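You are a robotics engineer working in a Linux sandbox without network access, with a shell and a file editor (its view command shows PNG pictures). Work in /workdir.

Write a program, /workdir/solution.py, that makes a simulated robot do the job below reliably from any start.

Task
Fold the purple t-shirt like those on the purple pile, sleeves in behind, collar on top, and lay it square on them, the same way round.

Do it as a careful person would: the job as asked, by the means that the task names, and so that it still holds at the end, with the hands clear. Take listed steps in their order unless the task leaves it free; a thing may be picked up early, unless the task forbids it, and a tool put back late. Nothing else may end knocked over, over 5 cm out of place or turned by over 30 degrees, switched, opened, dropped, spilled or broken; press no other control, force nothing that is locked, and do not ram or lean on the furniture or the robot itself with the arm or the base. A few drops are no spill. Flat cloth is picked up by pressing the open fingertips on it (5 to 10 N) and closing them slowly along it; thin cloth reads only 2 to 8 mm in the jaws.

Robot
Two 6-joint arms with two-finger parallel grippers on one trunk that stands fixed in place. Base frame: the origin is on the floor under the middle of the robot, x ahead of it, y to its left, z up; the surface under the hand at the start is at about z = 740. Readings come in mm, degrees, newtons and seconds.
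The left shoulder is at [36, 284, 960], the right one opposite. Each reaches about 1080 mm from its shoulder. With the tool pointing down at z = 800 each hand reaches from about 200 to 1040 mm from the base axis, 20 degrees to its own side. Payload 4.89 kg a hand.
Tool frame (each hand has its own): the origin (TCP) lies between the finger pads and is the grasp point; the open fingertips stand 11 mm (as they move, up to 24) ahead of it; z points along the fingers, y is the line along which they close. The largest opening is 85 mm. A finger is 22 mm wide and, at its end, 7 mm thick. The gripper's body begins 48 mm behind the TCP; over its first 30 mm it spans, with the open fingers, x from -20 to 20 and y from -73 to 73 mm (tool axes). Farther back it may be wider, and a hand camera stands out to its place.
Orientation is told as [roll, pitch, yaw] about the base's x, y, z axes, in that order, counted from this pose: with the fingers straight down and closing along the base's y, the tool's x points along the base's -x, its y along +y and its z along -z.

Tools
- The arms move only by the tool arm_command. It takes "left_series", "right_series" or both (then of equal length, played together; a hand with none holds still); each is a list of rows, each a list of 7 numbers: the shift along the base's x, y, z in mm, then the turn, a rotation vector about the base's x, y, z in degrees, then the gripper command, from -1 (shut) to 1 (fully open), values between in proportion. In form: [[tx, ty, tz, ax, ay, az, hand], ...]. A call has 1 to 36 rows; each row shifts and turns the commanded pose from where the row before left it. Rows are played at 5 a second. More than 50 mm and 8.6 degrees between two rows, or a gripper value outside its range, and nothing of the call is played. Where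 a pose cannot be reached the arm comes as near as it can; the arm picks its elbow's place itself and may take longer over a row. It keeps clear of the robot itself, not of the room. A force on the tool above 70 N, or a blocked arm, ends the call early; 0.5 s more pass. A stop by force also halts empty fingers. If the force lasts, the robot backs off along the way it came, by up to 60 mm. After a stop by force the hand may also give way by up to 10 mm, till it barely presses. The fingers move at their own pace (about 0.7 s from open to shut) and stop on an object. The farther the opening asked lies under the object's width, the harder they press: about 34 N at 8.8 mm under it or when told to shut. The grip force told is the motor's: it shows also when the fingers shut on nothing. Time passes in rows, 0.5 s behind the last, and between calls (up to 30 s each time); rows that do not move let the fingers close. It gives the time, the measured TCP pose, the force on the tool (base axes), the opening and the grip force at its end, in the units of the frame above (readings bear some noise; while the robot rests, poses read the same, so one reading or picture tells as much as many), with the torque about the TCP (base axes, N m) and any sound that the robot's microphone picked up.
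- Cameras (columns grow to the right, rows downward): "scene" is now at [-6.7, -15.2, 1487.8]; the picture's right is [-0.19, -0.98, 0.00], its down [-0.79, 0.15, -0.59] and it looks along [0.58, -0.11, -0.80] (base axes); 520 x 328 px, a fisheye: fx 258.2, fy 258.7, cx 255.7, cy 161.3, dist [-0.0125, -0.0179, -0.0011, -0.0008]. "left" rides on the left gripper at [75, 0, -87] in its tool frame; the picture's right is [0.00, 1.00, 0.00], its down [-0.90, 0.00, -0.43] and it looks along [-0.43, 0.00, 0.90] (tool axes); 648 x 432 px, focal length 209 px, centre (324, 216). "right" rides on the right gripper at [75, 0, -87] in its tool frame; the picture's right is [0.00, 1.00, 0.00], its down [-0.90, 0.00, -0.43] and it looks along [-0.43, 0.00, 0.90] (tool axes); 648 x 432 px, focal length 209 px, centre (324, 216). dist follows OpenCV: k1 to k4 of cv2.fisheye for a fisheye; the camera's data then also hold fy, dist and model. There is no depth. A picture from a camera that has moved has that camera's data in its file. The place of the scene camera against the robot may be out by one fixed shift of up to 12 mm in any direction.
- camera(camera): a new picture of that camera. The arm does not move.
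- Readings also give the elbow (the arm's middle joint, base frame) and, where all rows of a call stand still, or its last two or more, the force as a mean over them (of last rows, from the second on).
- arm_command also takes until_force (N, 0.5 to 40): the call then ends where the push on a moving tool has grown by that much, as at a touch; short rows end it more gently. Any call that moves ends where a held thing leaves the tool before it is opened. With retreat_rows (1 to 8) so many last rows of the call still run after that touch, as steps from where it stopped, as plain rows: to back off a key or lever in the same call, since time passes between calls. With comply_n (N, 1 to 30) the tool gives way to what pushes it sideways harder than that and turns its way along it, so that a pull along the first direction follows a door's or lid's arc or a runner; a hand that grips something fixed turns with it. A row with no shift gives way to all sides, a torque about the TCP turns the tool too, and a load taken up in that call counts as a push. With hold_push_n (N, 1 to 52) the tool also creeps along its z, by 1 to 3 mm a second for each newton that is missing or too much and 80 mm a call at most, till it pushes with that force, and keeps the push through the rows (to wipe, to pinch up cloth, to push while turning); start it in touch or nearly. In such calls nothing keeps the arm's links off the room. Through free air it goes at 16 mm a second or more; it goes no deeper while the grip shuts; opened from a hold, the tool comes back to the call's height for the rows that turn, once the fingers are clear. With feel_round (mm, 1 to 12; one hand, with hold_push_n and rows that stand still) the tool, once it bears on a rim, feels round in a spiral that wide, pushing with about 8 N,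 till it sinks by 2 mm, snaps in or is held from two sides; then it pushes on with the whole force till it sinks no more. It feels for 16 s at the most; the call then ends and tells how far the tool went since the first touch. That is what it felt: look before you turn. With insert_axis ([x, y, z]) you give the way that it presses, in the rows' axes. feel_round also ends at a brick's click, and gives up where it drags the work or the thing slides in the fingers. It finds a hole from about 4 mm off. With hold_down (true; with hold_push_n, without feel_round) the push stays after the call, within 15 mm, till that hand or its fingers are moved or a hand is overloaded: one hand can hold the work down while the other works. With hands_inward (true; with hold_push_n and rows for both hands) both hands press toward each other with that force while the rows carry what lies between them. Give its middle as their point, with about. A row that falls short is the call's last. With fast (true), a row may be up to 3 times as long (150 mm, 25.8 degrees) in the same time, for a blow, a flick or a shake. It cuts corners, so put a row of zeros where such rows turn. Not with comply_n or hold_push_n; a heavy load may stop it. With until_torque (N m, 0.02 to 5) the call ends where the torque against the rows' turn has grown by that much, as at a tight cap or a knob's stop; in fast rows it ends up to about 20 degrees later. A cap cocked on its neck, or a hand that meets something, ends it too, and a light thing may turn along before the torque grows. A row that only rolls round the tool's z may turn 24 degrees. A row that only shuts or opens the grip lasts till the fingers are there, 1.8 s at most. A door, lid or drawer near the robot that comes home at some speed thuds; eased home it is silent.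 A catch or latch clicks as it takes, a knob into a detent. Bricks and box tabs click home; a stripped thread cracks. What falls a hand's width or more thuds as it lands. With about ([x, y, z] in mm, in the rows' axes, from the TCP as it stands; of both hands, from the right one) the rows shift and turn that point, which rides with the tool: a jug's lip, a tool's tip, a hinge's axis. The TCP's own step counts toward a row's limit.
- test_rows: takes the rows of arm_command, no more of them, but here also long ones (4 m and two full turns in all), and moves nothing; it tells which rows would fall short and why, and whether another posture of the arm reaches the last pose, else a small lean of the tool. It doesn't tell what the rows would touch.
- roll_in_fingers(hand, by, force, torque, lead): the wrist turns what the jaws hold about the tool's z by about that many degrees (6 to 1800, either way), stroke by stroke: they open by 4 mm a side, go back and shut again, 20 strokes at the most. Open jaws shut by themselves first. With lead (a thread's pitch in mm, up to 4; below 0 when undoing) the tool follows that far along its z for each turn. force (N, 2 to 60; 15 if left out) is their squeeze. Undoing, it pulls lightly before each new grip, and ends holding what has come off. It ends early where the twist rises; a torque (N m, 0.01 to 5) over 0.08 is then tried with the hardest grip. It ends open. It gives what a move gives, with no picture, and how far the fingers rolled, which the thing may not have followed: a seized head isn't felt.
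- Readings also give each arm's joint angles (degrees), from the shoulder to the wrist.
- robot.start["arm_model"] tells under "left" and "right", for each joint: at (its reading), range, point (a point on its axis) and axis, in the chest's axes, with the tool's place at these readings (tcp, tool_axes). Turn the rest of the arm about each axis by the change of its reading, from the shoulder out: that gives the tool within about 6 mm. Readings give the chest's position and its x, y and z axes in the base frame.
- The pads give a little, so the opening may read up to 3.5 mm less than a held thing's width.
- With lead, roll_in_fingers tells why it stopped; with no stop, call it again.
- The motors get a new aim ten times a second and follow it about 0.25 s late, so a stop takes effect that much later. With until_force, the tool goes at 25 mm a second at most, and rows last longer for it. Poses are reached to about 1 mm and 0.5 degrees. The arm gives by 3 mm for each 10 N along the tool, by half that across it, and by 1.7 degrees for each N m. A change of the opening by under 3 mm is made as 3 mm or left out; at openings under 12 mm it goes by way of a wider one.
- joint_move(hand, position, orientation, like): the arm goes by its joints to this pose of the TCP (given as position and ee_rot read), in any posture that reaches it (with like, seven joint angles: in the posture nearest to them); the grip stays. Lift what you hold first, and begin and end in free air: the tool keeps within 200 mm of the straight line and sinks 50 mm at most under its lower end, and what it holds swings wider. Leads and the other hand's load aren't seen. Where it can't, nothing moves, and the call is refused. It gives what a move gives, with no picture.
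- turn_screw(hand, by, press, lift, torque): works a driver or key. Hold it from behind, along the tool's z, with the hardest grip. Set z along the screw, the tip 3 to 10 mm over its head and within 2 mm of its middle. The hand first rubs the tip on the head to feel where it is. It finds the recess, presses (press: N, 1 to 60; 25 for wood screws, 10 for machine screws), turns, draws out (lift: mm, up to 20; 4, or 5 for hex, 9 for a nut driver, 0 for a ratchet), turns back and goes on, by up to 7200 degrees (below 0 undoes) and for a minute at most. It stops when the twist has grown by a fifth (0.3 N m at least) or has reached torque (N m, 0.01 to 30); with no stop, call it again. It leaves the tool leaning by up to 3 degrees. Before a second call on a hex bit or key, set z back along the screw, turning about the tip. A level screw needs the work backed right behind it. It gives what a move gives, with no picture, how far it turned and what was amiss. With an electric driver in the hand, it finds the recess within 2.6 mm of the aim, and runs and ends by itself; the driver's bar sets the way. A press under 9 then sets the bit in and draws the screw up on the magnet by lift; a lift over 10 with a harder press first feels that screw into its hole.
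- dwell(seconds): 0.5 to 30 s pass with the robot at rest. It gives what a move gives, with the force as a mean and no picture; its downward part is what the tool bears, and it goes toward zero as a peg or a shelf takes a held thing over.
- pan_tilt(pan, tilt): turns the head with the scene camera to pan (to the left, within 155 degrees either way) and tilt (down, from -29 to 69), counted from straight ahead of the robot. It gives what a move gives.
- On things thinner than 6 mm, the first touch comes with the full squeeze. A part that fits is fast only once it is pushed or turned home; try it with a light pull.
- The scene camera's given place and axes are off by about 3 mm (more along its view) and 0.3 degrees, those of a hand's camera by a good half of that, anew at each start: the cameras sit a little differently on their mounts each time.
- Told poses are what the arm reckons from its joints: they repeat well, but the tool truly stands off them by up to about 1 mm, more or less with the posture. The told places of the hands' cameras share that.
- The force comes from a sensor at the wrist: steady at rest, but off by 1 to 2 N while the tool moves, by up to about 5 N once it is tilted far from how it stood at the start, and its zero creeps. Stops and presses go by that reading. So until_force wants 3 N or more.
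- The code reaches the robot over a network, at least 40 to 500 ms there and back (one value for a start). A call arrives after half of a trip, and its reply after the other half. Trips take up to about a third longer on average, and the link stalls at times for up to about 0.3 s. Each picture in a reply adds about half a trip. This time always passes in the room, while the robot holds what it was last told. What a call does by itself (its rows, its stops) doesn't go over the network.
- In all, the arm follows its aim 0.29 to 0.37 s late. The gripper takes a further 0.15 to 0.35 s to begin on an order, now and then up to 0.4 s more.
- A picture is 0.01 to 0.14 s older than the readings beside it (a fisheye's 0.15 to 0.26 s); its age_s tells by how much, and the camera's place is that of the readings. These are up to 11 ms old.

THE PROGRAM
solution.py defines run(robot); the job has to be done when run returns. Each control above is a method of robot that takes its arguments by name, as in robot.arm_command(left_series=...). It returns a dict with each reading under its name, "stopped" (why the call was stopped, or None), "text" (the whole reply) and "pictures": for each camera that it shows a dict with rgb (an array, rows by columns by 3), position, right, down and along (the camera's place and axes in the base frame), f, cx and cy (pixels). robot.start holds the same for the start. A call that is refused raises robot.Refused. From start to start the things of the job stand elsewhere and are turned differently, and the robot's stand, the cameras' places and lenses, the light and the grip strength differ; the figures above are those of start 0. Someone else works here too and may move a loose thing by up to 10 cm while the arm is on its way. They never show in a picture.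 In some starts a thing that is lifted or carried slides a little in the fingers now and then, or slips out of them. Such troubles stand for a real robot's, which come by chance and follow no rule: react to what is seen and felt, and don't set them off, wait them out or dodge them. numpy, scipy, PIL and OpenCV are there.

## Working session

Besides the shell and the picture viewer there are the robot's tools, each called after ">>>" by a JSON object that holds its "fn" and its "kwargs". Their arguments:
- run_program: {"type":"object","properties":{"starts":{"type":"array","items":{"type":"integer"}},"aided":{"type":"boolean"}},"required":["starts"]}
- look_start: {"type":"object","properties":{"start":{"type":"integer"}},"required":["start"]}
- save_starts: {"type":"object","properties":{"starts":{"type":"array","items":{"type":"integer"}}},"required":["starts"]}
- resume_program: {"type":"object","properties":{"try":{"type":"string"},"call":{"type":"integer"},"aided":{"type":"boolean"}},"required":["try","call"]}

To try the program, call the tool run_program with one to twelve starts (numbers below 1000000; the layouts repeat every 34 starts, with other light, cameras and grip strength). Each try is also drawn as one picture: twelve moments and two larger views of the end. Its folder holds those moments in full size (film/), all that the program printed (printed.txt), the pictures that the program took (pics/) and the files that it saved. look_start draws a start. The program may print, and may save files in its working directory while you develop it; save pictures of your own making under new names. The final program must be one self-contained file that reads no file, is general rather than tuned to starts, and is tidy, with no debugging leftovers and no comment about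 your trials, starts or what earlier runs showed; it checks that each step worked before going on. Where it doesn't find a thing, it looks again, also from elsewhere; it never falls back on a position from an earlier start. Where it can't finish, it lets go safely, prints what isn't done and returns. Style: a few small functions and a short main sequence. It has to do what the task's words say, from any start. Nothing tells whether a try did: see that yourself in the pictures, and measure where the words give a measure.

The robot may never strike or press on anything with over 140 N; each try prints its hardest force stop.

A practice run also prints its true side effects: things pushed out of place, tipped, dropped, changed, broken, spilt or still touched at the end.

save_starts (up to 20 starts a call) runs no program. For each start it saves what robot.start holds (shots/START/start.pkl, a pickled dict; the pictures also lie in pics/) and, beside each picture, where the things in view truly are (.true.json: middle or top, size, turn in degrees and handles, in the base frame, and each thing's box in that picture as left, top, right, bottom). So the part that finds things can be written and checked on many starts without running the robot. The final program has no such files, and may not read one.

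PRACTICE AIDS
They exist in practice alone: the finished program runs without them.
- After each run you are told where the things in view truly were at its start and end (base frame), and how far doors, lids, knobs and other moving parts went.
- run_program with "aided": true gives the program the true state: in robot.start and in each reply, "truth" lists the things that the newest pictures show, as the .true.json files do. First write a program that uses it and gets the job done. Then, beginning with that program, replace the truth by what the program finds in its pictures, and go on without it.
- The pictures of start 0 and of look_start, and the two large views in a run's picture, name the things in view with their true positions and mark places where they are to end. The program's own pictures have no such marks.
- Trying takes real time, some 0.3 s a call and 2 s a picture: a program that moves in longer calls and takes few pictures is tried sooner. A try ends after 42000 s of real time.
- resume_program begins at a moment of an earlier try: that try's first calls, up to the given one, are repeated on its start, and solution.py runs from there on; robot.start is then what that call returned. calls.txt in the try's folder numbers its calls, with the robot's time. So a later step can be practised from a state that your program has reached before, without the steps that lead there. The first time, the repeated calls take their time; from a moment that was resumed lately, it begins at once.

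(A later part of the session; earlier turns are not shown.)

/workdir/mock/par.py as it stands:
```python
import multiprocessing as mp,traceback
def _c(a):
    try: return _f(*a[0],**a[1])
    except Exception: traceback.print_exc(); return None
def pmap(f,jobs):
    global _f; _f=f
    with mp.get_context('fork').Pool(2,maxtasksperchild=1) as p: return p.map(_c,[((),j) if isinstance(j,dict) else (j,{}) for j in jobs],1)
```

```bash
cd /workdir; cat src/e_plan.py src/f_steps.py
```

```text
# ---------------------------------------------------------------- where to work

TOO_AWKWARD = 8.0                   # the cost beyond which a hold is not tried
FOLD_LINE = 102.0                   # from the shirt's middle to the creases along its sides
CORNER = 82.0                       # from its middle to where the hands hold it once the sides are in
SLIDES = (0, 75, 150, 225, 300)     # by how much the strip may be drawn along before it is halved
GIRTH = np.array([105, 105, 145, 100, 55, 55, 60, 60], np.float32)  # an arm's radius along its skeleton

# How the shirt hangs from two hands: about how far they are apart, its depth, and how far it stands out beside them.
Hang = namedtuple("Hang", "width depth margin")
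BY_SHOULDERS, BY_SIDE, BY_HEM, BY_ANY = HANGS = (Hang(220, 455, 110), Hang(430, 400, 50), Hang(300, 490, 90),
                                                 Hang(300, 510, 40))


def strain(hand, spots, reach=FULL_REACH):
    """How awkward it is for the hand to reach the spots: nothing when near, a lot when it cannot."""
    way = distance(spots, BASE[hand])
    return (np.maximum(way - reach + 160, 0) / 160) ** 2 + np.maximum(way - reach, 0) / 2 + np.maximum(330 - way, 0) / 20


def skeleton(hand, spots, height):
    """Points from the shoulder to the gripper with the hand over the spots: their spots (complex) and their heights."""
    offset = ((spots - BASE[hand]) @ (1, 1j)).astype(np.complex64)
    way = np.maximum(np.abs(offset), 250)
    outward = offset / way * np.exp(1j * SIDE[hand] * np.arcsin(WRIST_OFFSET / way))
    tip = np.sqrt(way ** 2 - WRIST_OFFSET ** 2) + 1j * np.float32(TABLE_Z + height - SHOULDER_Z)
    wrist = tip - WRIST_LINK + 1j * np.float32(HAND_LENGTH)
    span = np.minimum(np.abs(wrist), ARM_SPAN[1])
    wrist = wrist / np.abs(wrist) * span
    rise = np.arccos((UPPER_ARM ** 2 + span ** 2 - FOREARM ** 2) / (2 * UPPER_ARM * span))
    elbow, flange = UPPER_ARM * wrist / span * np.exp(1j * rise), wrist + WRIST_LINK
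    flat = np.stack([elbow / 3, elbow * 2 / 3, elbow, (elbow + wrist) / 2, wrist, wrist, flange, (flange + tip) / 2], -1)
    inward = np.float32([1, 1, 1, 0, 0, 1, 1, 1]) * WRIST_OFFSET * SIDE[hand]
    return np.complex64(BASE[hand] @ (1, 1j)) + outward[..., None] * (flat.real - 1j * inward), flat.imag


def clearance(left, right, height=0):
    """The gap between the arms with their hands over these spots."""
    (a, a_up), (b, b_up) = skeleton("left", left, height), skeleton("right", right, height)
    gaps = np.hypot(np.abs(a[..., None] - b[..., None, :]), a_up[..., None] - b_up[..., None, :])
    return (gaps - GIRTH[:, None] - GIRTH).min((-1, -2))


def tightness(gap):
    return (np.maximum(25 - gap, 0) / 25) ** 2 + np.maximum(-gap, 0) / 2


def pair_strain(left, right, height=0, reach=FULL_REACH):
    """How awkward it is for both hands at once, which also have to keep clear of each other's arms."""
    gap = np.minimum(clearance(left, right, height), clearance(left, right, max(height, 180)) + 15)
    return strain("left", left, reach) + strain("right", right, reach) + tightness(gap)


def pile_strain(pile):
    """How awkward it is to take or lay a folded shirt there."""
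    return pair_strain(*pile.place([(80, CORNER), (80, -CORNER)]), 60)


class Bench:
    """The table and the pile on it, and the best places there for each step.

    The pile has a home, where it has to end; a dock, the nearest place at which both hands reach it; and, where room
    is short, a place to be parked at while the shirt is being folded. Costs are reckoned for all spots of the table at
    once, through a function "at" that places the shirt's own coordinates at each of them.
    """

    def __init__(self, table, pile):
        self.table, self.pile = table, pile
        self.laden = False              # whether the shirt has been laid on the pile
        self.loose = np.empty((0, 2))   # the outline of the shirt, if it lies on the table
        self.hangs = []                 # how it has been hung up since it was last folded
        away = np.sign(table.own(pile.centre)[0]), np.sign(table.own((0, 0))[1])
        self.room = Box(table.place(np.multiply(away, 1000)), table.heading, table.length + 2000, table.width + 2000)
        own = np.mgrid[-table.length / 2:table.length / 2:25, -table.width / 2:table.width / 2:25]
        spots = table.place(own.reshape(2, -1).T)
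        self.spots = spots[np.minimum(strain("left", spots), strain("right", spots)) < 30]
        self.make_home(pile)

    def make_home(self, pile):
        """Chooses the dock and the parking place for a pile that has to end there."""
        shifted = (pile.moved((0, shift)) for shift in range(0, 500, 25))
        self.home, self.dock = pile, next((box for box in shifted if pile_strain(box) < 4), pile)
        self.park, cramp = None, self.plan_round(pile)
        if cramp > 14:
            to_wall = along(pile.heading + wrap(self.table.heading + 90 - pile.heading, 180))
            behind = pile._replace(centre=pile.centre - (self.room.outside(pile.centre) + 300) * to_wall)
            self.park = behind if self.plan_round(behind) < cramp - 3 else None
            self.plan_round(pile)

    def plan_round(self, pile):
        """Plans the work with the pile standing there; gives how cramped it then is."""
        self.pile = pile
        self.plans = {(hand, side): self.plan_folds(hand, side) for hand in HANDS for side in (1, -1)}
        self.lays = {(hang, side): self.plan_lay(hang, hang.width, side)[0] for hang in HANGS for side in (1, -1)}
        return min(cost for cost, _ in self.plans.values()) + np.mean(list(self.lays.values()))

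    def note_pile(self, pile):
        """Takes in where the pile was seen, if it was; where someone else has put it, that is its home."""
        if pile and distance(pile.centre, self.pile.centre) > 35:
            self.make_home(pile._replace(centre=self.home.centre + pile.centre - self.pile.centre))
            self.plan_round(pile)
        self.pile = pile or self.pile

    def lane(self, goal):
        """The ground that the pile sweeps on its way to the goal."""
        size = np.abs(self.pile.own(goal.centre)) + FOLDED_SIZE
        return Box((self.pile.centre + goal.centre) / 2, self.pile.heading, *size)

    def near_wall(self, *spots):
        """The cost of hands over the spots, as walls may stand behind the table and at the end away from the pile."""
        return sum(np.maximum(self.room.outside(spot) + 135, 0) / 2 for spot in spots)

    def cover(self, at, lengthwise, crosswise, pile=None):
        """The cost of cloth covering a rectangle of own coordinates: nothing well on the table, clear of the pile."""
        ticks = (np.linspace(low, high, int(abs(high - low) / 70) + 2) for low, high in (lengthwise, crosswise))
        spots = np.array([at(a, b) for a, b in itertools.product(*ticks)])
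        from_edge = np.minimum(-self.table.outside(spots), -self.room.outside(spots) - 70)
        from_pile = (pile or self.pile).outside(spots)
        return ((np.clip(70 - np.minimum(from_edge, from_pile - 25), 0, 70) / 40) ** 2
                + np.maximum(-from_edge, 0) / 6 + np.maximum(-from_edge - 60, 0) / 2
                + np.maximum(25 - from_pile, 0) / 2 + np.maximum(-from_pile, 0)).max(0)

    def best(self, headings, cost):
        """The least of cost(heading, at) over the headings and the table's spots, and the frame that has it."""
        found = []
        for heading in headings:
            costs = cost(heading, lambda *own: Box(self.spots, heading).place(own))
            found.append((costs.min(), Box(self.spots[costs.argmin()], heading)))
        return min(found, key=lambda entry: entry[0])

    def halving(self, at, slide):
        """The cost of sliding a strip along itself, collar first, and folding it in half there."""
        def corners(lengthwise, height=0, reach=FULL_REACH):
            pair = at(lengthwise, -CORNER), at(lengthwise, CORNER)
            return pair_strain(*pair, height, reach) + self.near_wall(*pair)

        return (corners(440) + corners(425 + slide, 75) + 2 * corners(25 + slide, 0, 990) + slide / 200
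                + self.cover(at, (slide, slide + 255), (-FOLD_LINE, FOLD_LINE), self.lane(self.dock)))

    def plan_folds(self, shoulder_hand, side):
        """Where to lay the shirt face down, that side still open, so that all further folds are within reach."""
        def cost(heading, at):
            def pair(upper, lower):
                return (at(upper[0], upper[1] * side), at(lower[0], lower[1] * side))[::SIDE[shoulder_hand]]

            def ends(upper, lower, height=0):
                return pair_strain(*pair(upper, lower), height) + self.near_wall(*pair(upper, lower))

            first_side = (ends((435, 280), (16, 280), 380) + ends((435, -FOLD_LINE), (16, -FOLD_LINE))
                          + tightness(clearance(*pair((435, -FOLD_LINE - 115), (16, -FOLD_LINE - 115)), 30)))
            second_side = ends((345, 240), (22, 155)) + ends((350, -10), (22, 65))
            in_half = np.min([self.halving(at, slide) for slide in SLIDES[::2]], 0)
            room = (self.cover(at, (0, 465), (-FOLD_LINE * side, 169 * side))
                    + self.cover(at, (265, 360), (210 * side, 256 * side)))
            return first_side + second_side + in_half + room + (wrap(heading + 180 - self.pile.heading) / 120) ** 2

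        return self.best(180 - SIDE[shoulder_hand] * np.arange(0, 81, 10), cost)

    def drawback(self, shoulder_hand, sides=(1, -1)):
        """How much worse than need be the folding goes with the shoulder in that hand."""
        return min(self.plans[shoulder_hand, side][0] for side in sides) - min(cost for cost, _ in self.plans.values())

    def next_strain(self, hang, at, side):
        """How awkward the next hold is likely to be once the shirt is laid out."""
        if hang is BY_SIDE:
            return pair_strain(at(255, 210 * side), at(255, -210 * side))
        if hang is BY_ANY:
            return pair_strain(at(420, 150 * side), at(420, -150 * side))
        costs = []
        for line in (FOLD_LINE, -FOLD_LINE):
            shoulder, hem = (at(a, line) for a in ((0, 430) if hang is BY_SHOULDERS else (430, 0)))
            costs.append(np.minimum(pair_strain(shoulder, hem) + self.drawback("left"),
                                    pair_strain(hem, shoulder) + self.drawback("right")))
        return np.minimum(costs, 12).mean(0)

    def plan_lay(self, hang, width, side):
        """The cost of laying out the hanging shirt, and where; side 1 trails it away from the robot."""
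        half, start = width / 2, hang.depth + 10

        def cost(_, at):
            first, middle, last = ((at(a, side * half), at(a, -side * half)) for a in (start, start / 2, 0))
            return (pair_strain(*first, start, 1000) + pair_strain(*last) + self.near_wall(*first, *last)
                    + tightness(np.minimum(clearance(*middle, start / 2), clearance(*last, 130)) - 15)
                    + self.cover(at, (0, min(hang.depth, 460)), (-half - hang.margin, half + hang.margin))
                    + np.minimum(self.next_strain(hang, at, side), 12))

        return self.best(90 * (1 - side) + np.arange(-75, 76, 15), cost)


# ---------------------------------------------------------------- looking

def stand_back(arms, hands=HANDS):
    """Draws the hands back to their own sides, one by one if the arms are in each other's way."""
    stop = {hand: reaching(hand, BASE[hand] + (380, 30 * SIDE[hand]), 420, 0, WIDE_OPEN) for hand in hands}
    if not arms.move(stop):
        for hand in [*hands] * 2:
            arms.move({hand: stop[hand]})


def overhead(hand, spot, height):
    """The pose from which the hand's camera looks down on the spot and on what lies inward of it."""
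    offset = spot - BASE[hand]
    spot = BASE[hand] + unit(offset) * np.clip(np.linalg.norm(offset), 330, 870)
    return reaching(hand, spot, height, -90 * SIDE[hand], WIDE_OPEN)


def pile_from_above(arms, expected, radius):
    """The pile as the right hand's camera sees it, if it is that near to where it is expected."""
    arms.move({"right": overhead("right", expected.centre + (0, 30), 250)})
    return find_pile(arms.picture("right"), expected.centre, radius)


def survey(arms):
    """Finds the table and the pile, turning the head until it has."""
    pictures = list(arms.robot.start["pictures"].values())
    for pan in (0, -40, 40):
        arms.turn_head(pan)
        pictures.insert(0, arms.picture("scene"))
        table = find_table(pictures)
        pile = next(filter(None, (find_pile(picture, np.array([600.0, 0.0]), 800) for picture in pictures)), None)
        if table and pile:
            stand_back(arms, ["left"])
            return Bench(table, pile_from_above(arms, pile, 150) or pile)
        stand_back(arms)
    raise GiveUp("the table or the pile was not found")


def locate(arms, bench):
    """Roughly where the loose shirt lies, as the head's camera sees it; None if it is not beside the pile."""
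    grid = Grid((800, 0), 900, 5.0)
    free = (bench.pile.outside(grid.points) > 40) & (bench.table.outside(grid.points) < 0)
    for pan in (None, -40, 40):
        if pan:
            stand_back(arms)
            arms.turn_head(pan)
        cloth, _ = cloth_masks(grid.view(arms.picture("scene"), TABLE_Z + 15), grid.step)
        parts = blobs(cloth & free, 6000 / grid.step ** 2)
        if parts:
            return grid.points[parts[0]].mean(0)
    return None


def pictures_from_above(arms, centre):
    stop = {hand: overhead(hand, centre + (0, 130 * SIDE[hand]), 430) for hand in HANDS}
    if not arms.move(stop):
        stand_back(arms)
        arms.move(stop)
    return [arms.picture(hand) for hand in HANDS]


def look(arms, bench, centre, thickness=4):
    """The loose shirt from above, with both hands' cameras."""
    for _ in range(4):
        sight = sight_of(pictures_from_above(arms, centre), bench, centre, thickness)
        if not sight:
            break
        if abs(sight.centre[1] - centre[1]) < 120:
            bench.loose = sight.outline
            return sight
        centre = sight.centre
    raise Trouble("the shirt is not where it was left")


def print_faces_robot(arms, bench):
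    """Whether the head's camera sees the print on the shirt that hangs between the hands."""
    picture = arms.picture("scene")
    below = (arms.pose["left"].point + arms.pose["right"].point) / 2 - (0, 0, 170)
    pixel = project(picture, below[None])[0, ::-1]
    purple = is_purple(picture["rgb"])
    parts = blobs(morph(purple, cv2.MORPH_OPEN, 1), 300)
    if not parts:
        raise Trouble("no shirt hangs between the hands")
    shirt = min(parts, key=lambda part: distance(np.argwhere(part), pixel).min())
    pale = np.uint8(is_pale(picture["rgb"], shirt, 1))
    pile = project(picture, np.column_stack([bench.pile.corners(), [TABLE_Z + PILE_HEIGHT] * 4]))
    if np.abs(pile).max() < 1000:
        cv2.fillConvexPoly(pale, np.int32(pile), 0)
    return (pale & ~purple & ndimage.binary_fill_holes(morph(shirt, cv2.MORPH_CLOSE, 4))).sum() > 50


# ---------------------------------------------------------------- handling cloth

# What the shut jaws read at most with nothing, one layer, and the upper half of a folded shirt between them.
NO_CLOTH, ONE_LAYER, UPPER_HALF = 1.0, 2.3, 6.8


def spots_of(grips):
    return {hand: grips[hand].spot for hand in HANDS}


def try_pinch(arms, grips, thickness, push, turn):
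    """Presses open fingertips on the cloth and closes them; gives how much each hand then holds."""
    poses = {hand: pinching(hand, grip, [grips[other].spot for other in grips if other != hand], turn)
             for hand, grip in grips.items()}
    above = {hand: reaching(hand, pose.point[:2], 120, pose.yaw, pose.opening) for hand, pose in poses.items()}
    if not arms.move(above, {hand: pose.shifted(z=thickness + 2) for hand, pose in poses.items()}):
        raise Trouble("the hands were stopped on their way to the cloth")
    openings = {hand: [grip.opening] * 3 + [0] for hand, grip in grips.items()}
    arms.jaws(openings, hold_push_n=push, insert_axis=[0, 0, -1])
    return {hand: arms.reply[hand + "_opening"] for hand in grips}


def pinch(arms, grips, thickness=6.0, push=7, turn=0.0):
    if min(try_pinch(arms, grips, thickness, push, turn).values()) < NO_CLOTH:
        raise Missed("a pinch missed the cloth")


def carry(arms, *stops, **options):
    """A move with cloth in the hands, which has to be there still at its end."""
    held = arms.holding()
    if not arms.move(*stops, **options) or arms.holding() != held:
        raise Trouble("the cloth slipped, or a hand was stopped")


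def release(arms, hands=HANDS, opening=34.0):
    """Opens the jaws and draws the fingers out of the cloth along themselves."""
    arms.let_go_at = list(arms.spots(hands).values())
    arms.jaws({hand: [opening] for hand in hands})
    back = {hand: arms.pose[hand].shifted(*-35 * arms.pose[hand].pointing()) for hand in hands}
    arms.move(back, {hand: reaching(hand, pose.point[:2], pose.point[2] - TABLE_Z + 80, pose.yaw, opening)
                     for hand, pose in back.items()})


def lay_strip(arms, bench, hand):
    """Hangs the shirt from one hand and lays it out in a line, both ends within reach; gives where it then lies."""
    def cost(_, at):
        held, free, start = at(0, 0), at(480, 0), at(500, 0)
        return (strain(hand, held) + strain(hand, start, 930) + bench.near_wall(held, start)
                + np.minimum(pair_strain(held, free), pair_strain(free, held)) + bench.cover(at, (0, 500), (-90, 90)))

    _, frame = bench.best(range(0, 360, 20), cost)
    carry(arms, arms.to(arms.spots([hand]), max(250, arms.height(hand))),
          *(arms.to({hand: frame.place((a, 0))}, height) for a, height in ((500, 590), (60, 60), (0, 15))))
    release(arms, [hand])
    return frame.place((250, 0))


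def let_go(arms, bench):
    """Puts down whatever is still held after a step has failed, and lifts the hands."""
    for _ in range(3):
        aloft = [hand for hand in arms.holding() if arms.height(hand) > 100]
        try:
            if len(aloft) == 1:
                free = [hand for hand in HANDS if hand not in aloft]
                release(arms, free)
                stand_back(arms, free)
                lay_strip(arms, bench, aloft[0])
                return
            if aloft:
                carry(arms, arms.to(arms.spots(), 70))
            break
        except Trouble:
            continue
    release(arms)
```

```bash
cd /workdir; cat src/g_spread.py src/h_fold.py
```

```text
# ---------------------------------------------------------------- spreading

FACE_DOWN = 12.0            # the cost of laying the shirt out with its back up
SHOULDER_HOLD = (448, 112)
WAD_AREA = 55000            # the most that the shirt covers when it is crumpled or folded


def landmark(arms, sight, frame, wanted, beyond, side):
    """The point of the outline that stands for a wanted point of the pattern, and how doubtful it is."""
    point = sight.nearest(frame.place(np.multiply(beyond, (1, side))))
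    gap = distance(point, frame.place(np.multiply(wanted, (1, side))))
    rumpled = sight.creases(Box(point, 0, 120, 120))
    return point, gap / 25 + 4 * rumpled + 3 * (arms.held_near(point) and (gap > 18 or rumpled > 0.3))


def known_holds(arms, sight, frame):
    """Holds by the shoulders and the hem's corners: for each its doubt, its hang and its two points."""
    shoulders = [landmark(arms, sight, frame, SHOULDER_HOLD, SHOULDER_HOLD, side) for side in (1, -1)]
    corners = [landmark(arms, sight, frame, HEM_CORNER, (-45, 215), side) for side in (1, -1)]
    sides = [(BY_SIDE, 1.5, pair) for pair in zip(shoulders, corners)]
    for hang, doubt, pair in [(BY_SHOULDERS, 1, shoulders), (BY_HEM, 0, corners), *sides]:
        points, doubts = zip(*pair)
        yield doubt + sum(doubts) + 4 * all(map(arms.held_near, points)), hang, points


def blind_holds(arms, sight):
    """Holds for a shape that tells little: a wad by its ends, else a long edge that was not held last."""
    if sight.area < WAD_AREA:
        spans = distance(sight.outline[:, None], sight.outline)
        yield 8, BY_ANY, sight.outline[list(np.unravel_index(spans.argmax(), spans.shape))]
    corners = cv2.approxPolyDP(cv2.convexHull(np.float32(sight.outline)), 28, True)[:, 0].astype(float)
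    for points in zip(corners, np.roll(corners, 1, 0)):
        yield 13 - min(distance(*points), 400) / 100 + 2 * sum(map(arms.held_near, points)) ** 2, BY_ANY, points


def prospect(bench, sight, hang, grips):
    """The cost of what follows a hold: little room to lay the shirt face up or to fold it, or a hang that repeats."""
    left, right = spots_of(grips).values()
    face_up = int(np.sign(across(left - right) @ (left - sight.centre))) * (1 if sight.chest else -1)
    cramp = np.clip(bench.lays[hang, face_up] - bench.lays[hang, -face_up], 0, FACE_DOWN) / 4
    drawback = min(bench.drawback(next(iter(grips))), 6) if hang is BY_SIDE else 0
    return cramp + drawback + 1.2 * bench.hangs[-4:].count(hang) + abs(swing(spots_of(grips))) / 300


def holds(arms, bench, sight, frame):
    """The hangs and grips that are within reach, the most promising first."""
    candidates = list(blind_holds(arms, sight))
    if sight.area > 70000 and (sight.chest or sight.support(frame) > 560):
        candidates += known_holds(arms, sight, frame)
    found = []
    for (doubt, hang, points), hands in itertools.product(candidates, (HANDS, HANDS[::-1])):
        grips = {hand: sight.grip(point, 30 if hang is BY_SHOULDERS else 40) for hand, point in zip(hands, points)}
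        spots = spots_of(grips).values()
        if pair_strain(*spots) + bench.near_wall(*spots) / 2 < TOO_AWKWARD and distance(*spots) > 175:
            found.append((doubt + pair_strain(*spots) / 4 + prospect(bench, sight, hang, grips), hang, grips))
    found.sort(key=lambda entry: entry[0])
    say("holds", [(round(d, 1), h.depth) for d, h, _ in found[:5]])
    return [entry[1:] for entry in found]


def hang_up(arms, bench, height, lift=150, widest=620):
    """Lifts the shirt in front of the head's camera and draws it just taut; gives the distance of the hands."""
    def cost(_, at):
        return (pair_strain(at(0, 230), at(0, -230), height, 980) + bench.cover(at, (-60, 60), (-230, 230))
                + (distance(at(0, 0), (620, 100)) / 200) ** 2)

    _, frame = bench.best((-15, 0, 15), cost)
    slack, taut = ({hand: frame.place((0, SIDE[hand] * width / 2)) for hand in HANDS}
                   for width in (distance(*arms.spots().values()) - 15, widest))
    carry(arms, arms.to(arms.spots(), lift), arms.to(slack, height, swing(slack) - swing(arms.spots())))
    if abs(arms.pan - bearing(frame.centre)) > 20:
        arms.turn_head(bearing(frame.centre))
    arms.move(arms.to(taut, height), step=12, until_force=3.5)
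    if len(arms.holding()) < 2:
        raise Trouble("the cloth slipped")
    return distance(*arms.spots().values()) - 8


def lay_out(arms, bench, hang, width):
    """Lays the hanging shirt down, trailing behind the hands, face up if there is room; gives where it then lies."""
    face_up = -1 if print_faces_robot(arms, bench) else 1
    plans = {side: bench.plan_lay(hang, width, side) for side in (1, -1)}
    side = min(plans, key=lambda side: plans[side][0] + FACE_DOWN * (side != face_up))
    frame, start = plans[side][1], hang.depth + 10
    say("lay", round(plans[side][0], 1), frame, side, face_up, width)
    path = [({hand: frame.place((a, side * SIDE[hand] * width / 2)) for hand in HANDS}, height)
            for a, height in ((start, start + 30), (start, start + 30), (60, 35), (0, 10))]
    turn = swing(path[0][0]) - swing(arms.spots())
    carry(arms, *(arms.to(spots, height, turn) for spots, height in path), step=45)
    release(arms)
    return frame.place((220, 0))


def take_apart(arms, bench, box, level):
    """Takes a folded shirt at that level up by its upper half alone and lays it out; gives where it then lies."""
    openings = dict.fromkeys(HANDS, 28)
    for lengthwise in (70, 50, 70, 35, 0):
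        grips = {hand: Grip(box.place((lengthwise, SIDE[hand] * CORNER)), box.axes()[0], openings[hand])
                 for hand in HANDS}
        caught = try_pinch(arms, grips, level + 20, 6, -box.heading)
        say("apart reads", list(caught.values()), list(openings.values()))
        if not lengthwise or all(NO_CLOTH < mm < UPPER_HALF for mm in caught.values()):
            break
        release(arms)
        openings = {hand: max(openings[hand] + 9 * (mm <= NO_CLOTH) - 5 * (mm >= UPPER_HALF), 16)
                    for hand, mm in caught.items()}
    width = hang_up(arms, bench, BY_SHOULDERS.depth + 50, level + 400, 2 * CORNER + 15)
    return lay_out(arms, bench, BY_SHOULDERS, width)


def draw_near(arms, bench, sight):
    """Brings a shirt that only one hand reaches to where both do; gives where it then lies."""
    hand, point = min(itertools.product(HANDS, sight.outline[::4]),
                      key=lambda entry: strain(*entry) + bench.near_wall(entry[1]))
    stand_back(arms, [other for other in HANDS if other != hand])
    pinch(arms, {hand: sight.grip(point)})
    return lay_strip(arms, bench, hand)


def spread_once(arms, bench, sight, frame, mishaps):
    """Takes the shirt up and lays it out more open, in another way after mishaps; gives where it then lies."""
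    if sight.chest and sight.area < WAD_AREA and mishaps == 1:
        packet = sight.box(wrap(sight.chest.heading), *PACKET_SIZE)
        if pile_strain(packet) < TOO_AWKWARD / 2:
            return take_apart(arms, bench, packet, 0)
    ways = holds(arms, bench, sight, frame)[mishaps // 2:]
    if not ways:
        return draw_near(arms, bench, sight)
    hang, grips = ways[0]
    bench.hangs.append(hang)
    pinch(arms, grips, turn=-swing(spots_of(grips)))
    return lay_out(arms, bench, hang, hang_up(arms, bench, hang.depth + 50))


# ---------------------------------------------------------------- folding

NECK_LINE, HEM_LINE = 104, 114  # from the shirt's middle to the pinches for the first side
STRIP_SIZE = (460.0, 207.0)     # of the shirt with both sides folded in
OVERLAP = 12                    # by how much the collar is laid beyond the hem


def side_grips(sight, frame, side, deeper):
    """The pinches at the shoulder's and the hem's end of a side's fold line, and that side's faults (1 is much)."""
    neck_part, hem_part = stretch((430, -30), (500, 125), side), stretch((-5, 60), (130, 180), side)
    neck, hem = sight.settle(frame, NECK, 20), sight.settle(frame, hem_part, 5)
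    shoulder = neck.place((sight.edge(neck, 0, NECK_LINE * side) - 17, NECK_LINE * side))
    corner = hem.place((-sight.edge(hem, 180, -HEM_LINE * side), HEM_LINE * side))
    faults = np.array([(1 - sight.follows(neck, neck_part)) / 0.35,
                       (1 - sight.follows(hem, hem_part)) / 0.4,
                       distance(neck.own(corner), (0, HEM_LINE * side)) / 35,
                       abs(neck.own(sight.chest.place(MOON))[1]) / 22,
                       sight.creases(Box(frame.place((280, 65 * side)), frame.heading, 200, 130)) / 0.05,
                       sight.creases(Box(frame.place((250, 0)), frame.heading, 260, 240)) / 0.2])
    say("side", side, faults.round(2))
    return (Grip(shoulder, neck.axes()[1], 28), scoop(corner, hem.axes()[0], 48 + deeper, 2)), faults


def fold_line(bench, sight, frame, leeway, deeper):
    """The side that is best fit for folding, and the hands' grips on it, the shoulder's first; None if neither is."""
    found = []
    for side in (1, -1) if sight.chest and sight.area > 115000 else ():
        ends, faults = side_grips(sight, frame, side, deeper)
        for hands in (HANDS, HANDS[::-1]):
            grips = dict(zip(hands, ends))
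            spots = spots_of(grips).values()
            drawback = bench.drawback(hands[0], [side]) / max(1, len(bench.hangs) / 5)
            awkward = pair_strain(*spots) + bench.near_wall(*spots) / 2 + drawback
            if faults.max() < 1.15 * leeway and awkward < TOO_AWKWARD:
                found.append((awkward + 10 * faults.mean(), side, grips))
    return min(found, key=lambda entry: entry[0])[1:] if found else None


def fold_first_side(arms, bench, side, grips):
    """Hangs the shirt from a fold line and lays it face down, the side beyond the line on top; gives its frame."""
    shoulder_hand, hem_hand = grips
    _, place = bench.plans[shoulder_hand, side]
    say("plan", bench.plans[shoulder_hand, side][0], place, side, list(grips))
    bench.hangs.clear()
    held = {shoulder_hand: 10 + distance(*spots_of(grips).values()), hem_hand: 16}
    path = [({hand: place.place((a, b * side)) for hand, a in held.items()}, height, lean * side * place.axes()[1])
            for b, height, lean in ((282, 430, 0), (282, 400, 0), (-35, 65, 15), (-FOLD_LINE, 12, 25))]
    turn = swing(path[0][0]) - swing(spots_of(grips))
    pinch(arms, grips, turn=turn)
    say("op1 reads", [arms.reply[hand + "_opening"] for hand in grips])
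    if hem_hand not in arms.holding(ONE_LAYER):
        raise Missed("only the upper layer of the hem was caught")
    carry(arms, arms.to(arms.spots(), 150), *(arms.to(spots, height, turn, lean) for spots, height, lean in path),
          step=42)
    release(arms, opening=24)
    return place


def crease_of(sight, place, side):
    """The frame along the first side's crease, from the hem's end on."""
    own = place.own(sight.outline)
    edge = own[(own[:, 0] > 40) & (own[:, 0] < 400) & (own[:, 1] * side < -30)]
    if len(edge) < 30:
        raise Trouble("the shirt does not lie as it was laid")
    slope, offset = np.polyfit(*edge.T, 1)
    say("crease", round(slope, 3), round(offset), "bent", np.std(edge[:, 1] - slope * edge[:, 0]).round(1))
    if np.std(edge[:, 1] - slope * edge[:, 0]) > 9:
        raise Trouble("the first side is not folded straight")
    crease = Box(place.place((0, offset)), place.heading + bearing((1, slope)))
    return crease.moved((-np.median([sight.edge(crease, 180, -b * side) for b in (60, 110, 160)]), 0))


def open_side(sight, crease, side):
    """The shirt's frame by its neck, the open sleeve's tip, and how far along and out the open hem corner lies."""
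    neck = sight.settle(crease.moved((0, FOLD_LINE * side)), stretch((430, -80), (500, 130), side), 50)
    tip = sight.nearest(neck.place((390, 330 * side)))
    hem = -sight.edge(crease, 180, -200 * side)
    seam = sight.edge(crease, 90 * side, -(hem + 22) * side)
    faults = (abs(crease.own(neck.place(NAPE))[1] * side - NECK_LINE) / 18, abs(seam - 245) / 45, abs(hem) / 36,
              sight.creases(Box(crease.place((230, 195 * side)), crease.heading, 380, 70)) / 0.13,
              distance(neck.own(tip) * (1, side), SLEEVE_TIP) / 70)
    say("second: nape", (crease.own(neck.place(NAPE)) * (1, side)).round(), "seam", round(seam), "hem", round(hem), "tip", neck.own(tip).round(), "faults", np.round(faults, 2))
    if max(faults) > 1:
        raise Trouble("the open side does not lie flat")
    return neck, tip, hem, seam


def turn_over(arms, line, side, grips, ends):
    """Takes two points of a flap in an arc over the line, to their ends in its coordinates."""
    starts = line.own([grip.spot for grip in grips])
    hands = min((HANDS, HANDS[::-1]),
                key=lambda order: sum(pair_strain(*line.place(own)[::SIDE[order[0]]]) for own in (starts, ends)))
    say("grips", hands, starts.round().ravel(), ends.round().ravel())
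    pinch(arms, dict(zip(hands, grips)))
    radii = np.maximum(np.abs(starts[:, 1]) - 15, 20)
    path = [(dict(zip(hands, line.place(starts + (ends - starts) * part))), 10 + rise * radii, lean)
            for part, rise, lean in ((0.12, 0.6, 0), (0.48, 0.9, 9), (0.85, 0.6, 21), (1, 0.2, 30), (1, 0.03, 30))]
    carry(arms, *(arms.to(spots, heights, 0, lean * side * line.axes()[1]) for spots, heights, lean in path), step=25)
    release(arms, opening=24)


def fold_second_side(arms, bench, place, side, deeper):
    """Takes the open side by the sleeve and at the hem and turns it over on to the back; gives the strip's frame."""
    sight = look(arms, bench, place.place((230, 50 * side)))
    crease = crease_of(sight, place, side)
    neck, tip, hem, seam = open_side(sight, crease, side)
    width = np.clip(2 * side * crease.own(neck.place(NAPE))[1], 198, 212)
    line = crease.moved((0, width * side))
    grips = [sight.grip(tip, 34 + deeper),
             scoop(crease.place((hem + 22, seam * side)), -side * crease.axes()[1], 30 + deeper)]
    sleeve, corner = (grip.spot + grip.opening / 2 * grip.inward for grip in grips)
    mirrored = line.own([(sleeve + neck.place((366, 227 * side))) / 2, corner]) * (1, -1)
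    narrower = np.clip(width - seam + 48, 4, width - 185)  # a hem flap under 48 mm would spring open again
    turn_over(arms, line, side, grips, mirrored + np.outer((10, 4 - 2 * narrower), (0, side)))
    return crease.moved((0, width / 2 * side))


def strip_of(sight, place):
    """The frame of the shirt with both sides folded in, from its hem on, and its length."""
    box = sight.box(place.heading, *STRIP_SIZE)
    widths = [sight.edge(box, 90, -a) + sight.edge(box, -90, a) for a in (-200, -100, 0, 100, 170)]
    say("strip", box, "out", box.outside(sight.outline).max().round(), "off", place.own(box.centre), "widths", np.round(widths))
    if abs(box.length - STRIP_SIZE[0]) > 30 or np.abs(np.subtract(widths, STRIP_SIZE[1])).max() > 30:
        raise Trouble("the sides are not folded straight")
    return box.moved((-box.length / 2, 0))


def shoulder_grip(sight, strip, way, opening, deeper):
    """A slanting pinch of all the layers at the strip's shoulder on that side, and the point of it that is held."""
    offset = way * np.clip(sight.edge(strip, 90 * way, -415 * way) - 10, 78, 98)
    shoulder = strip.place((sight.edge(strip, 0, offset) - 6 - deeper, offset))
    inward = -along(strip.heading + 30 * way)
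    return scoop(shoulder, inward, opening, 4), strip.own(shoulder + bite(opening) * inward)


def hem_of(arms, bench, expected):
    """Where the strip lies, from its hem on, as the hands' cameras see it while they hold the other end."""
    sight = sight_of([arms.picture(hand) for hand in HANDS], bench, expected.centre, 8, below_middle=200)
    edge = sight.outline[expected.own(sight.outline)[:, 0] < 130] if sight else []
    if len(edge) < 50:
        return expected
    box = snug(Box(expected.place((200, 0)), expected.heading, 400, STRIP_SIZE[1]), edge)
    end, near_end = expected.own(box.place([(-box.length / 2, 0), (40 - box.length / 2, 0)]))
    say("hem", np.round((end[0], near_end[1])), round(box.width), round(box.heading - expected.heading))
    hem = expected.place(np.clip((end[0], near_end[1]), -40, 40))
    return Box(hem, expected.heading + wrap(bearing(expected.place((430, 0)) - hem) - expected.heading))


def fold_in_half(arms, bench, place, side, deeper):
    """Takes the strip by its shoulders, sleeves and all, and turns them over on to the hem; gives the packet's box."""
    sight = look(arms, bench, place.place((230, 0)), 8)
    strip = strip_of(sight, place)
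    slide = min(SLIDES, key=lambda slide: bench.halving(lambda *own: strip.place(own), slide))
    slid, fold, grips, held = strip.moved((slide, 0)), (strip.length - OVERLAP) / 2, {}, {}
    for hand, way in zip(HANDS, (-1, 1)):
        grips[hand], held[hand] = shoulder_grip(sight, strip, way, 48 if way == side else 44, deeper)
    pinch(arms, grips, 10, 9)
    say("slide", slide, "held", held, "op3 reads", {hand: arms.reply[hand + "_opening"] for hand in HANDS}, "op2 side", HANDS[side > 0])

    def stop(frame, part, height, lean=0):
        spots = {hand: frame.place((fold + part * (a - fold), b)) for hand, (a, b) in held.items()}
        return arms.to(spots, height, 0, lean * frame.axes()[0])

    carry(arms, stop(strip, 0.95, 65), stop(slid, 0.94, 70), stop(slid, 0.6, 110), stop(slid, 0, 115), step=40)
    hem = hem_of(arms, bench, slid)
    carry(arms, stop(hem, -0.6, 90, 15), stop(hem, -0.92, 50, 25), stop(hem, -1, 20, 25), step=40)
    release(arms, opening=24)
    return Box(hem.place((PACKET_SIZE[0] / 2, 0)), hem.heading + 180, *PACKET_SIZE)
```

```bash
cd /workdir; cat src/i_pile.py; echo ------------; cat keep/src_pre_tidy/*main*.py; cat mock/full.py
```

```text
# ---------------------------------------------------------------- the pile

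THICKEST = 43.0         # the most that a neatly folded shirt stands above the pile
PACKET_OPENING = 64.0
PACKET_SLANT = 25.0     # jaws that slant by so much arch the collar between them, so that it does not droop
# How the packet is laid: how far short of their goal and how high the hands are, in lengths of it, and their lean.
LAYING = ((1, 1.25, 0), (0.98, 0.93, 0), (0.68, 0.78, 0), (0.3, 0.45, 4), (0.05, 0.2, 8), (-0.01, 0.08, 8), (0.02, 0, 8))


def nudge(arms, bench, way, shift):
    """Pushes the pile that way with the right hand's open fingertips, leaning under a shirt that lies on it."""
    behind = bench.pile.centre - (np.abs(bench.pile.axes() @ way) @ FOLDED_SIZE / 2 + 13) * way
    heading = arm_heading("right", behind)
    yaw, height, lean = heading + wrap(bearing(way) - heading, 180), 6 * bench.laden - 8, 25 * bench.laden * way
    start, end = (reaching("right", behind + part, height, yaw, WIDE_OPEN, lean) for part in (-40 * way, shift))
    if arms.move({"right": start.shifted(z=140)}, {"right": start.shifted(z=80)}):
        arms.move({"right": start}, until_force=8)
    if distance(arms.pose["right"].point, start.point) < 15 and arms.move({"right": end}, step=18):
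        bench.pile = bench.pile._replace(centre=bench.pile.centre + shift)
    back = arms.pose["right"].shifted(*-25 * way)
    if not arms.move({"right": back}, {"right": back.shifted(z=140)}):
        arms.move({"right": back.shifted(z=140)})


def push_pile(arms, bench, goal):
    """Slides the pile to the goal unless the loose shirt is in the way, looking at it before and after each push."""
    if distance(goal.centre, bench.pile.centre) <= 25 or (bench.lane(goal).outside(bench.loose) <= 30).any():
        return
    stand_back(arms, ["left"])
    for pushes_left in range(4, -1, -1):
        bench.pile = pile_from_above(arms, bench.pile, 250) or bench.pile
        say("pushed", bench.pile)
        error = -goal.own(bench.pile.centre)
        axis, most = np.abs(error).argmax(), np.abs(error).max()
        if most < 15 or not pushes_left:
            break
        way, aside = np.sign(error[axis]) * goal.axes()[axis], np.clip(error[1 - axis], -most / 6, most / 6)
        nudge(arms, bench, way, most * way + aside * goal.axes()[1 - axis])
    bench.plan_round(bench.pile)


def faults_of(sight, box, leeway):
    """How a folded shirt falls short of filling the box like those on the pile; nothing if it does not."""
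    if not sight or not sight.chest:
        return ["its print is not on top"]
    moon = box.own(sight.chest.place(MOON))
    sizes = {"its collar is out of place": max(abs(box.length / 2 - moon[0] - 168) / 20, abs(moon[1]) / 30),
             "it lies askew": abs(wrap(sight.chest.heading - box.heading)) / 28,
             "a part sticks out": box.outside(sight.outline).max() / 18,
             "it is not smooth": sight.creases(Box(box.place((-25, 0)), box.heading, 150, 170)) / 0.28}
    say("faults: moon", moon.round(), "turn", round(wrap(sight.chest.heading - box.heading)), "out", round(18 * sizes["a part sticks out"]), "creases", round(0.28 * sizes["it is not smooth"], 3))
    return [fault for fault, size in sizes.items() if size > leeway]


def take_packet(arms, sight, packet, opening):
    """Lifts the packet by all the layers at its two upper corners; gives the points of it that are held."""
    grips, held = {}, {}
    for hand, side in SIDE.items():
        corner = np.array([min(sight.edge(packet, 0, side * CORNER) - 4, packet.length / 2 - 18), side * (CORNER + 14)])
        inward = -along(side * PACKET_SLANT)
        grips[hand] = scoop(packet.place(corner), inward @ packet.axes(), opening, 6)
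        held[hand] = corner + bite(opening) * inward
    say("corners", {hand: held[hand] + bite(opening) * along(SIDE[hand] * PACKET_SLANT) for hand in HANDS})
    pinch(arms, grips, 16, 10)
    say("op4 reads", [arms.reply[hand + "_opening"] for hand in HANDS])
    depth = packet.length / 2 + np.mean([own[0] for own in held.values()])
    carry(arms, *(arms.to({hand: packet.place(own - (part * depth, 0)) for hand, own in held.items()}, rise * depth)
                  for part, rise in ((0.15, 0.6), (0.7, 1.05), (0.85, 1.5))), step=30)
    return held


def lay_packet(arms, bench, packet, held):
    """Carries the hanging packet to the pile and lays it on it, its fold first."""
    pile, depth = bench.pile, packet.length / 2 + np.mean([own[0] for own in held.values()])
    stops = [arms.to({hand: pile.place(own - (8 + part * depth, 0)) for hand, own in held.items()},
                     PILE_HEIGHT + 16 + rise * depth, wrap(pile.heading - packet.heading), -lean * pile.axes()[0])
             for part, rise, lean in LAYING]
    bench.laden, bench.loose = True, np.empty((0, 2))
    carry(arms, stops[0], step=35)
    carry(arms, *stops, step=25)
    release(arms, opening=40)


def pat_down(arms, pile, lengthwise):
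    """Flattens the two corners at one end of the shirt on the pile."""
    def pose(hand, height):
        spot = pile.place((lengthwise, SIDE[hand] * 78))
        splay = SIDE[hand] * 25 if distance(spot, BASE[hand]) < UPRIGHT_REACH else 0
        return reaching(hand, spot, PILE_HEIGHT + height, pile.heading + splay, 30)

    high, close, down = ({hand: pose(hand, height) for hand in HANDS} for height in (110, 45, 14))
    if arms.move(high, close):
        arms.move(down, step=10)
    arms.move(high)


def lay_on_pile(arms, bench, expected, deeper):
    """Looks the packet over, and takes it to the pile if it is fit for it."""
    sight = look(arms, bench, expected.centre, 14)
    packet = sight.box(expected.heading, *PACKET_SIZE)
    misfit = np.abs(np.subtract(packet[2:], PACKET_SIZE)).max()
    say("packet", packet, faults_of(sight, packet, arms.leeway()))
    if misfit > 22 * arms.leeway() or faults_of(sight, packet, arms.leeway()):
        raise Trouble("the shirt is not folded square")
    push_pile(arms, bench, bench.dock)
    bench.note_pile(pile_from_above(arms, bench.pile, 150))
    say("pile", bench.pile)
    if pile_strain(bench.pile) > 2 * TOO_AWKWARD:
        raise Trouble("the pile is out of reach")
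    lay_packet(arms, bench, packet, take_packet(arms, sight, packet, PACKET_OPENING + deeper / 2))
    for lengthwise in (78, -88):
        pat_down(arms, bench.pile, lengthwise)


def height_on_pile(arms, pile):
    """How high the cloth stands above the pile, as the left hand's camera sees it from the side."""
    ways = (along(bearing(pile.centre - BASE["left"]) - turn) for turn in range(0, 181, 10))
    way = next(way for way in ways if distance(pile.centre - 430 * way, BASE["left"]) > 325)
    pose = reaching("left", pile.centre - 190 * way, 115, bearing(way), WIDE_OPEN, 65 * way)
    arms.move({"left": pose.shifted(z=120)}, {"left": pose})
    picture = arms.picture("left")
    arms.move({"left": pose.shifted(z=200)})
    heights, offsets = np.mgrid[0:100, -150:150:2]
    screen = np.dstack([pile.centre + offsets[..., None] * across(way), TABLE_Z + PILE_HEIGHT + heights])
    profile = np.minimum.accumulate(morph(is_purple(sample(picture, screen)), cv2.MORPH_CLOSE, 8)).sum(0)
    say("side view", profile[::6], np.percentile(profile, 95))
    return np.percentile(profile, 95)


def faults_on_pile(arms, bench):
    """What is amiss with the shirt on the pile, seen from above and from the side."""
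    pile = bench.pile
    sight = sight_of(pictures_from_above(arms, pile.centre), bench, pile.centre, PILE_HEIGHT + 12, on_pile=True)
    faults = faults_of(sight, Box(pile.centre, pile.heading, *PILE_SIZE), arms.leeway())
    say("END", faults)
    if height_on_pile(arms, pile) > THICKEST * arms.leeway():
        faults.append("it is bunched up")
    return faults
------------


# ---------------------------------------------------------------- the job

def persist(step, arms, *arguments):
    """Does a step, looking anew and pinching deeper if a pinch catches nothing."""
    for deeper in (0, 7):
        try:
            return step(arms, *arguments, deeper)
        except Missed:
            say("missed")
            release(arms, HANDS)
    return step(arms, *arguments, 14)


def fetch(arms, bench):
    """Where the loose shirt lies; one that was badly laid on the pile is taken off it first."""
    centre = locate(arms, bench)
    if centre is None and not bench.laden:
        raise GiveUp("the loose shirt was not found")
    if centre is None:
        return take_apart(arms, bench, bench.pile, PILE_HEIGHT)
    return centre


def make_room(arms, bench, sight):
    """Slides the bare pile to its parking place, if it has one and the shirt is not in the way."""
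    bench.laden = bench.laden and bench.pile.outside(sight.points).min() < 45
    if bench.park:
        push_pile(arms, bench, bench.park)


def do_job(arms, bench):
    centre, mishaps = None, 0
    while arms.reply["clock"] < PATIENCE:
        try:
            sight = look(arms, bench, fetch(arms, bench) if centre is None else centre)
            frame, centre = sight.fit(), None
            make_room(arms, bench, sight)
            say("LOOK", "area", sight.area, "print", sight.print_area, "support", round(sight.support(frame)), frame)
            line = mishaps < 2 and fold_line(bench, sight, frame, 1.15 * arms.leeway(), 10 * mishaps)
            if late(V['cap'] + 900 * bool(line)):
                break
            if not line:
                centre, mishaps = spread_once(arms, bench, sight, frame, mishaps), 0
                continue
            place, mishaps = fold_first_side(arms, bench, *line), 0
            place = persist(fold_second_side, arms, bench, place, line[0])
            place = persist(fold_in_half, arms, bench, place, line[0])
            persist(lay_on_pile, arms, bench, place)
            faults = faults_on_pile(arms, bench)
            if extra(arms, bench, faults):
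                continue
            if not faults:
                return
            if arms.leeway() > 1 or late(V['cap']):
                raise GiveUp("the shirt lies on the pile, but " + " and ".join(faults))
        except Trouble as trouble:
            say("TROUBLE", trouble)
            centre, mishaps = None, mishaps + 1
            let_go(arms, bench)
    raise GiveUp("the shirt could not be folded")


def run(robot):
    arms, bench = Arms(robot), None
    try:
        bench = survey(arms)
        do_job(arms, bench)
    except GiveUp as reason:
        print("Not done:", reason)
    if bench:
        push_pile(arms, bench, bench.home)
    stand_back(arms, HANDS)
from world import *
from par import pmap
import time,os,io,re
def heap(W,seed):
    f='/tmp/heap_%d.npy'%seed; c=W.c
    if not os.path.exists(f):
        r=np.random.RandomState(seed); c.flat((5000,5000),r.uniform(0,360),r.choice([-1,1])); c.run(.2); A=c.A; k=r.randint(len(c.tri)); p=c.X[c.tri[k]].mean(0)
        A['AI'][:3]=c.tri[k]; A['AW'][0]=(1/3,1/3,1/3,.3); c.j.set(na=1); ph=r.rand()*6
        path=[p+(0,0,z) for z in np.arange(0,600,7)]; path+=[path[-1]]*30; path+=[p+(45*np.sin(z/55+ph)*min(1,(600-z)/99),45*np.cos(z/55+ph)*min(1,(600-z)/99),z) for z in np.arange(600,40,-4)]
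        for a,b in zip(path,path[1:]): A['A0'][0,:3]=a; A['A1'][0,:3]=b; c.run(.02)
        c.j.set(na=0); c.run(1); np.save(f,c.X.copy()); print('heap',seed,c.cross())
    X=np.load(f); X[:,:2]-=(X[:,:2].min(0)+X[:,:2].max(0))/2; X[:,:2]+=W.tee['centre'][:2]
    while W.pile.outside(X).min()<25: X[:,:2]+=W.pile.axes()[1]*10
    c.put(X); c.run(0.3)
def one(n,seed,V={},flat=None,**kw):
    S=mk.module('/workdir/dev/tail.py'); S.V.update(V); S.OUT[0]=open('/tmp/mock_%d_%d.txt'%(n,seed),'w'); np.set_printoptions(suppress=True,precision=1,linewidth=200)
    W=World(n,seed,**kw); ims=[]
    if flat==1:
        r=np.random.RandomState(seed); B=S.Bench(W.table,W.pile); h=r.uniform(0,360)
        _,F=B.best([h],lambda h,at:10*B.cover(at,(-230,230),(-250,250))+S.strain('left',at(0,0),900)+S.strain('right',at(0,0),1000)); flat=(F.centre,h,r.choice([1,-1]))
    if flat: W.c.flat(*flat); W.c.run(0.3)
    else: heap(W,seed)
    W.begin(); look=S.look
    def spy(*a,**k):
        r=look(*a,**k); ims.append(W.top(half=330,res=2.6)); return r
    S.look=spy; t=time.time(); S.run_plain(S.Log(W)); ims.append(W.top(W.pile.centre,200,400/253))
    print(n,seed,'t=%.0f real=%.0f'%(W.t,time.time()-t),W.notes,W.neat() if W.pile.outside(W.c.X.mean(0))<0 else None,flush=True); return ims
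def show(R,n=8):
    R=[r or [] for r in R]; cv2.imwrite('/tmp/m.png',mont(sum([(r[:n-1]+r[n-1:][-1:]+[np.zeros((9,9,3),np.uint8)]*n)[:n] for r in R],[]),n))
if __name__=='__main__':
    show(pmap(one,[tuple(map(int,a.split(':'))) for a in sys.argv[1:]]))
```

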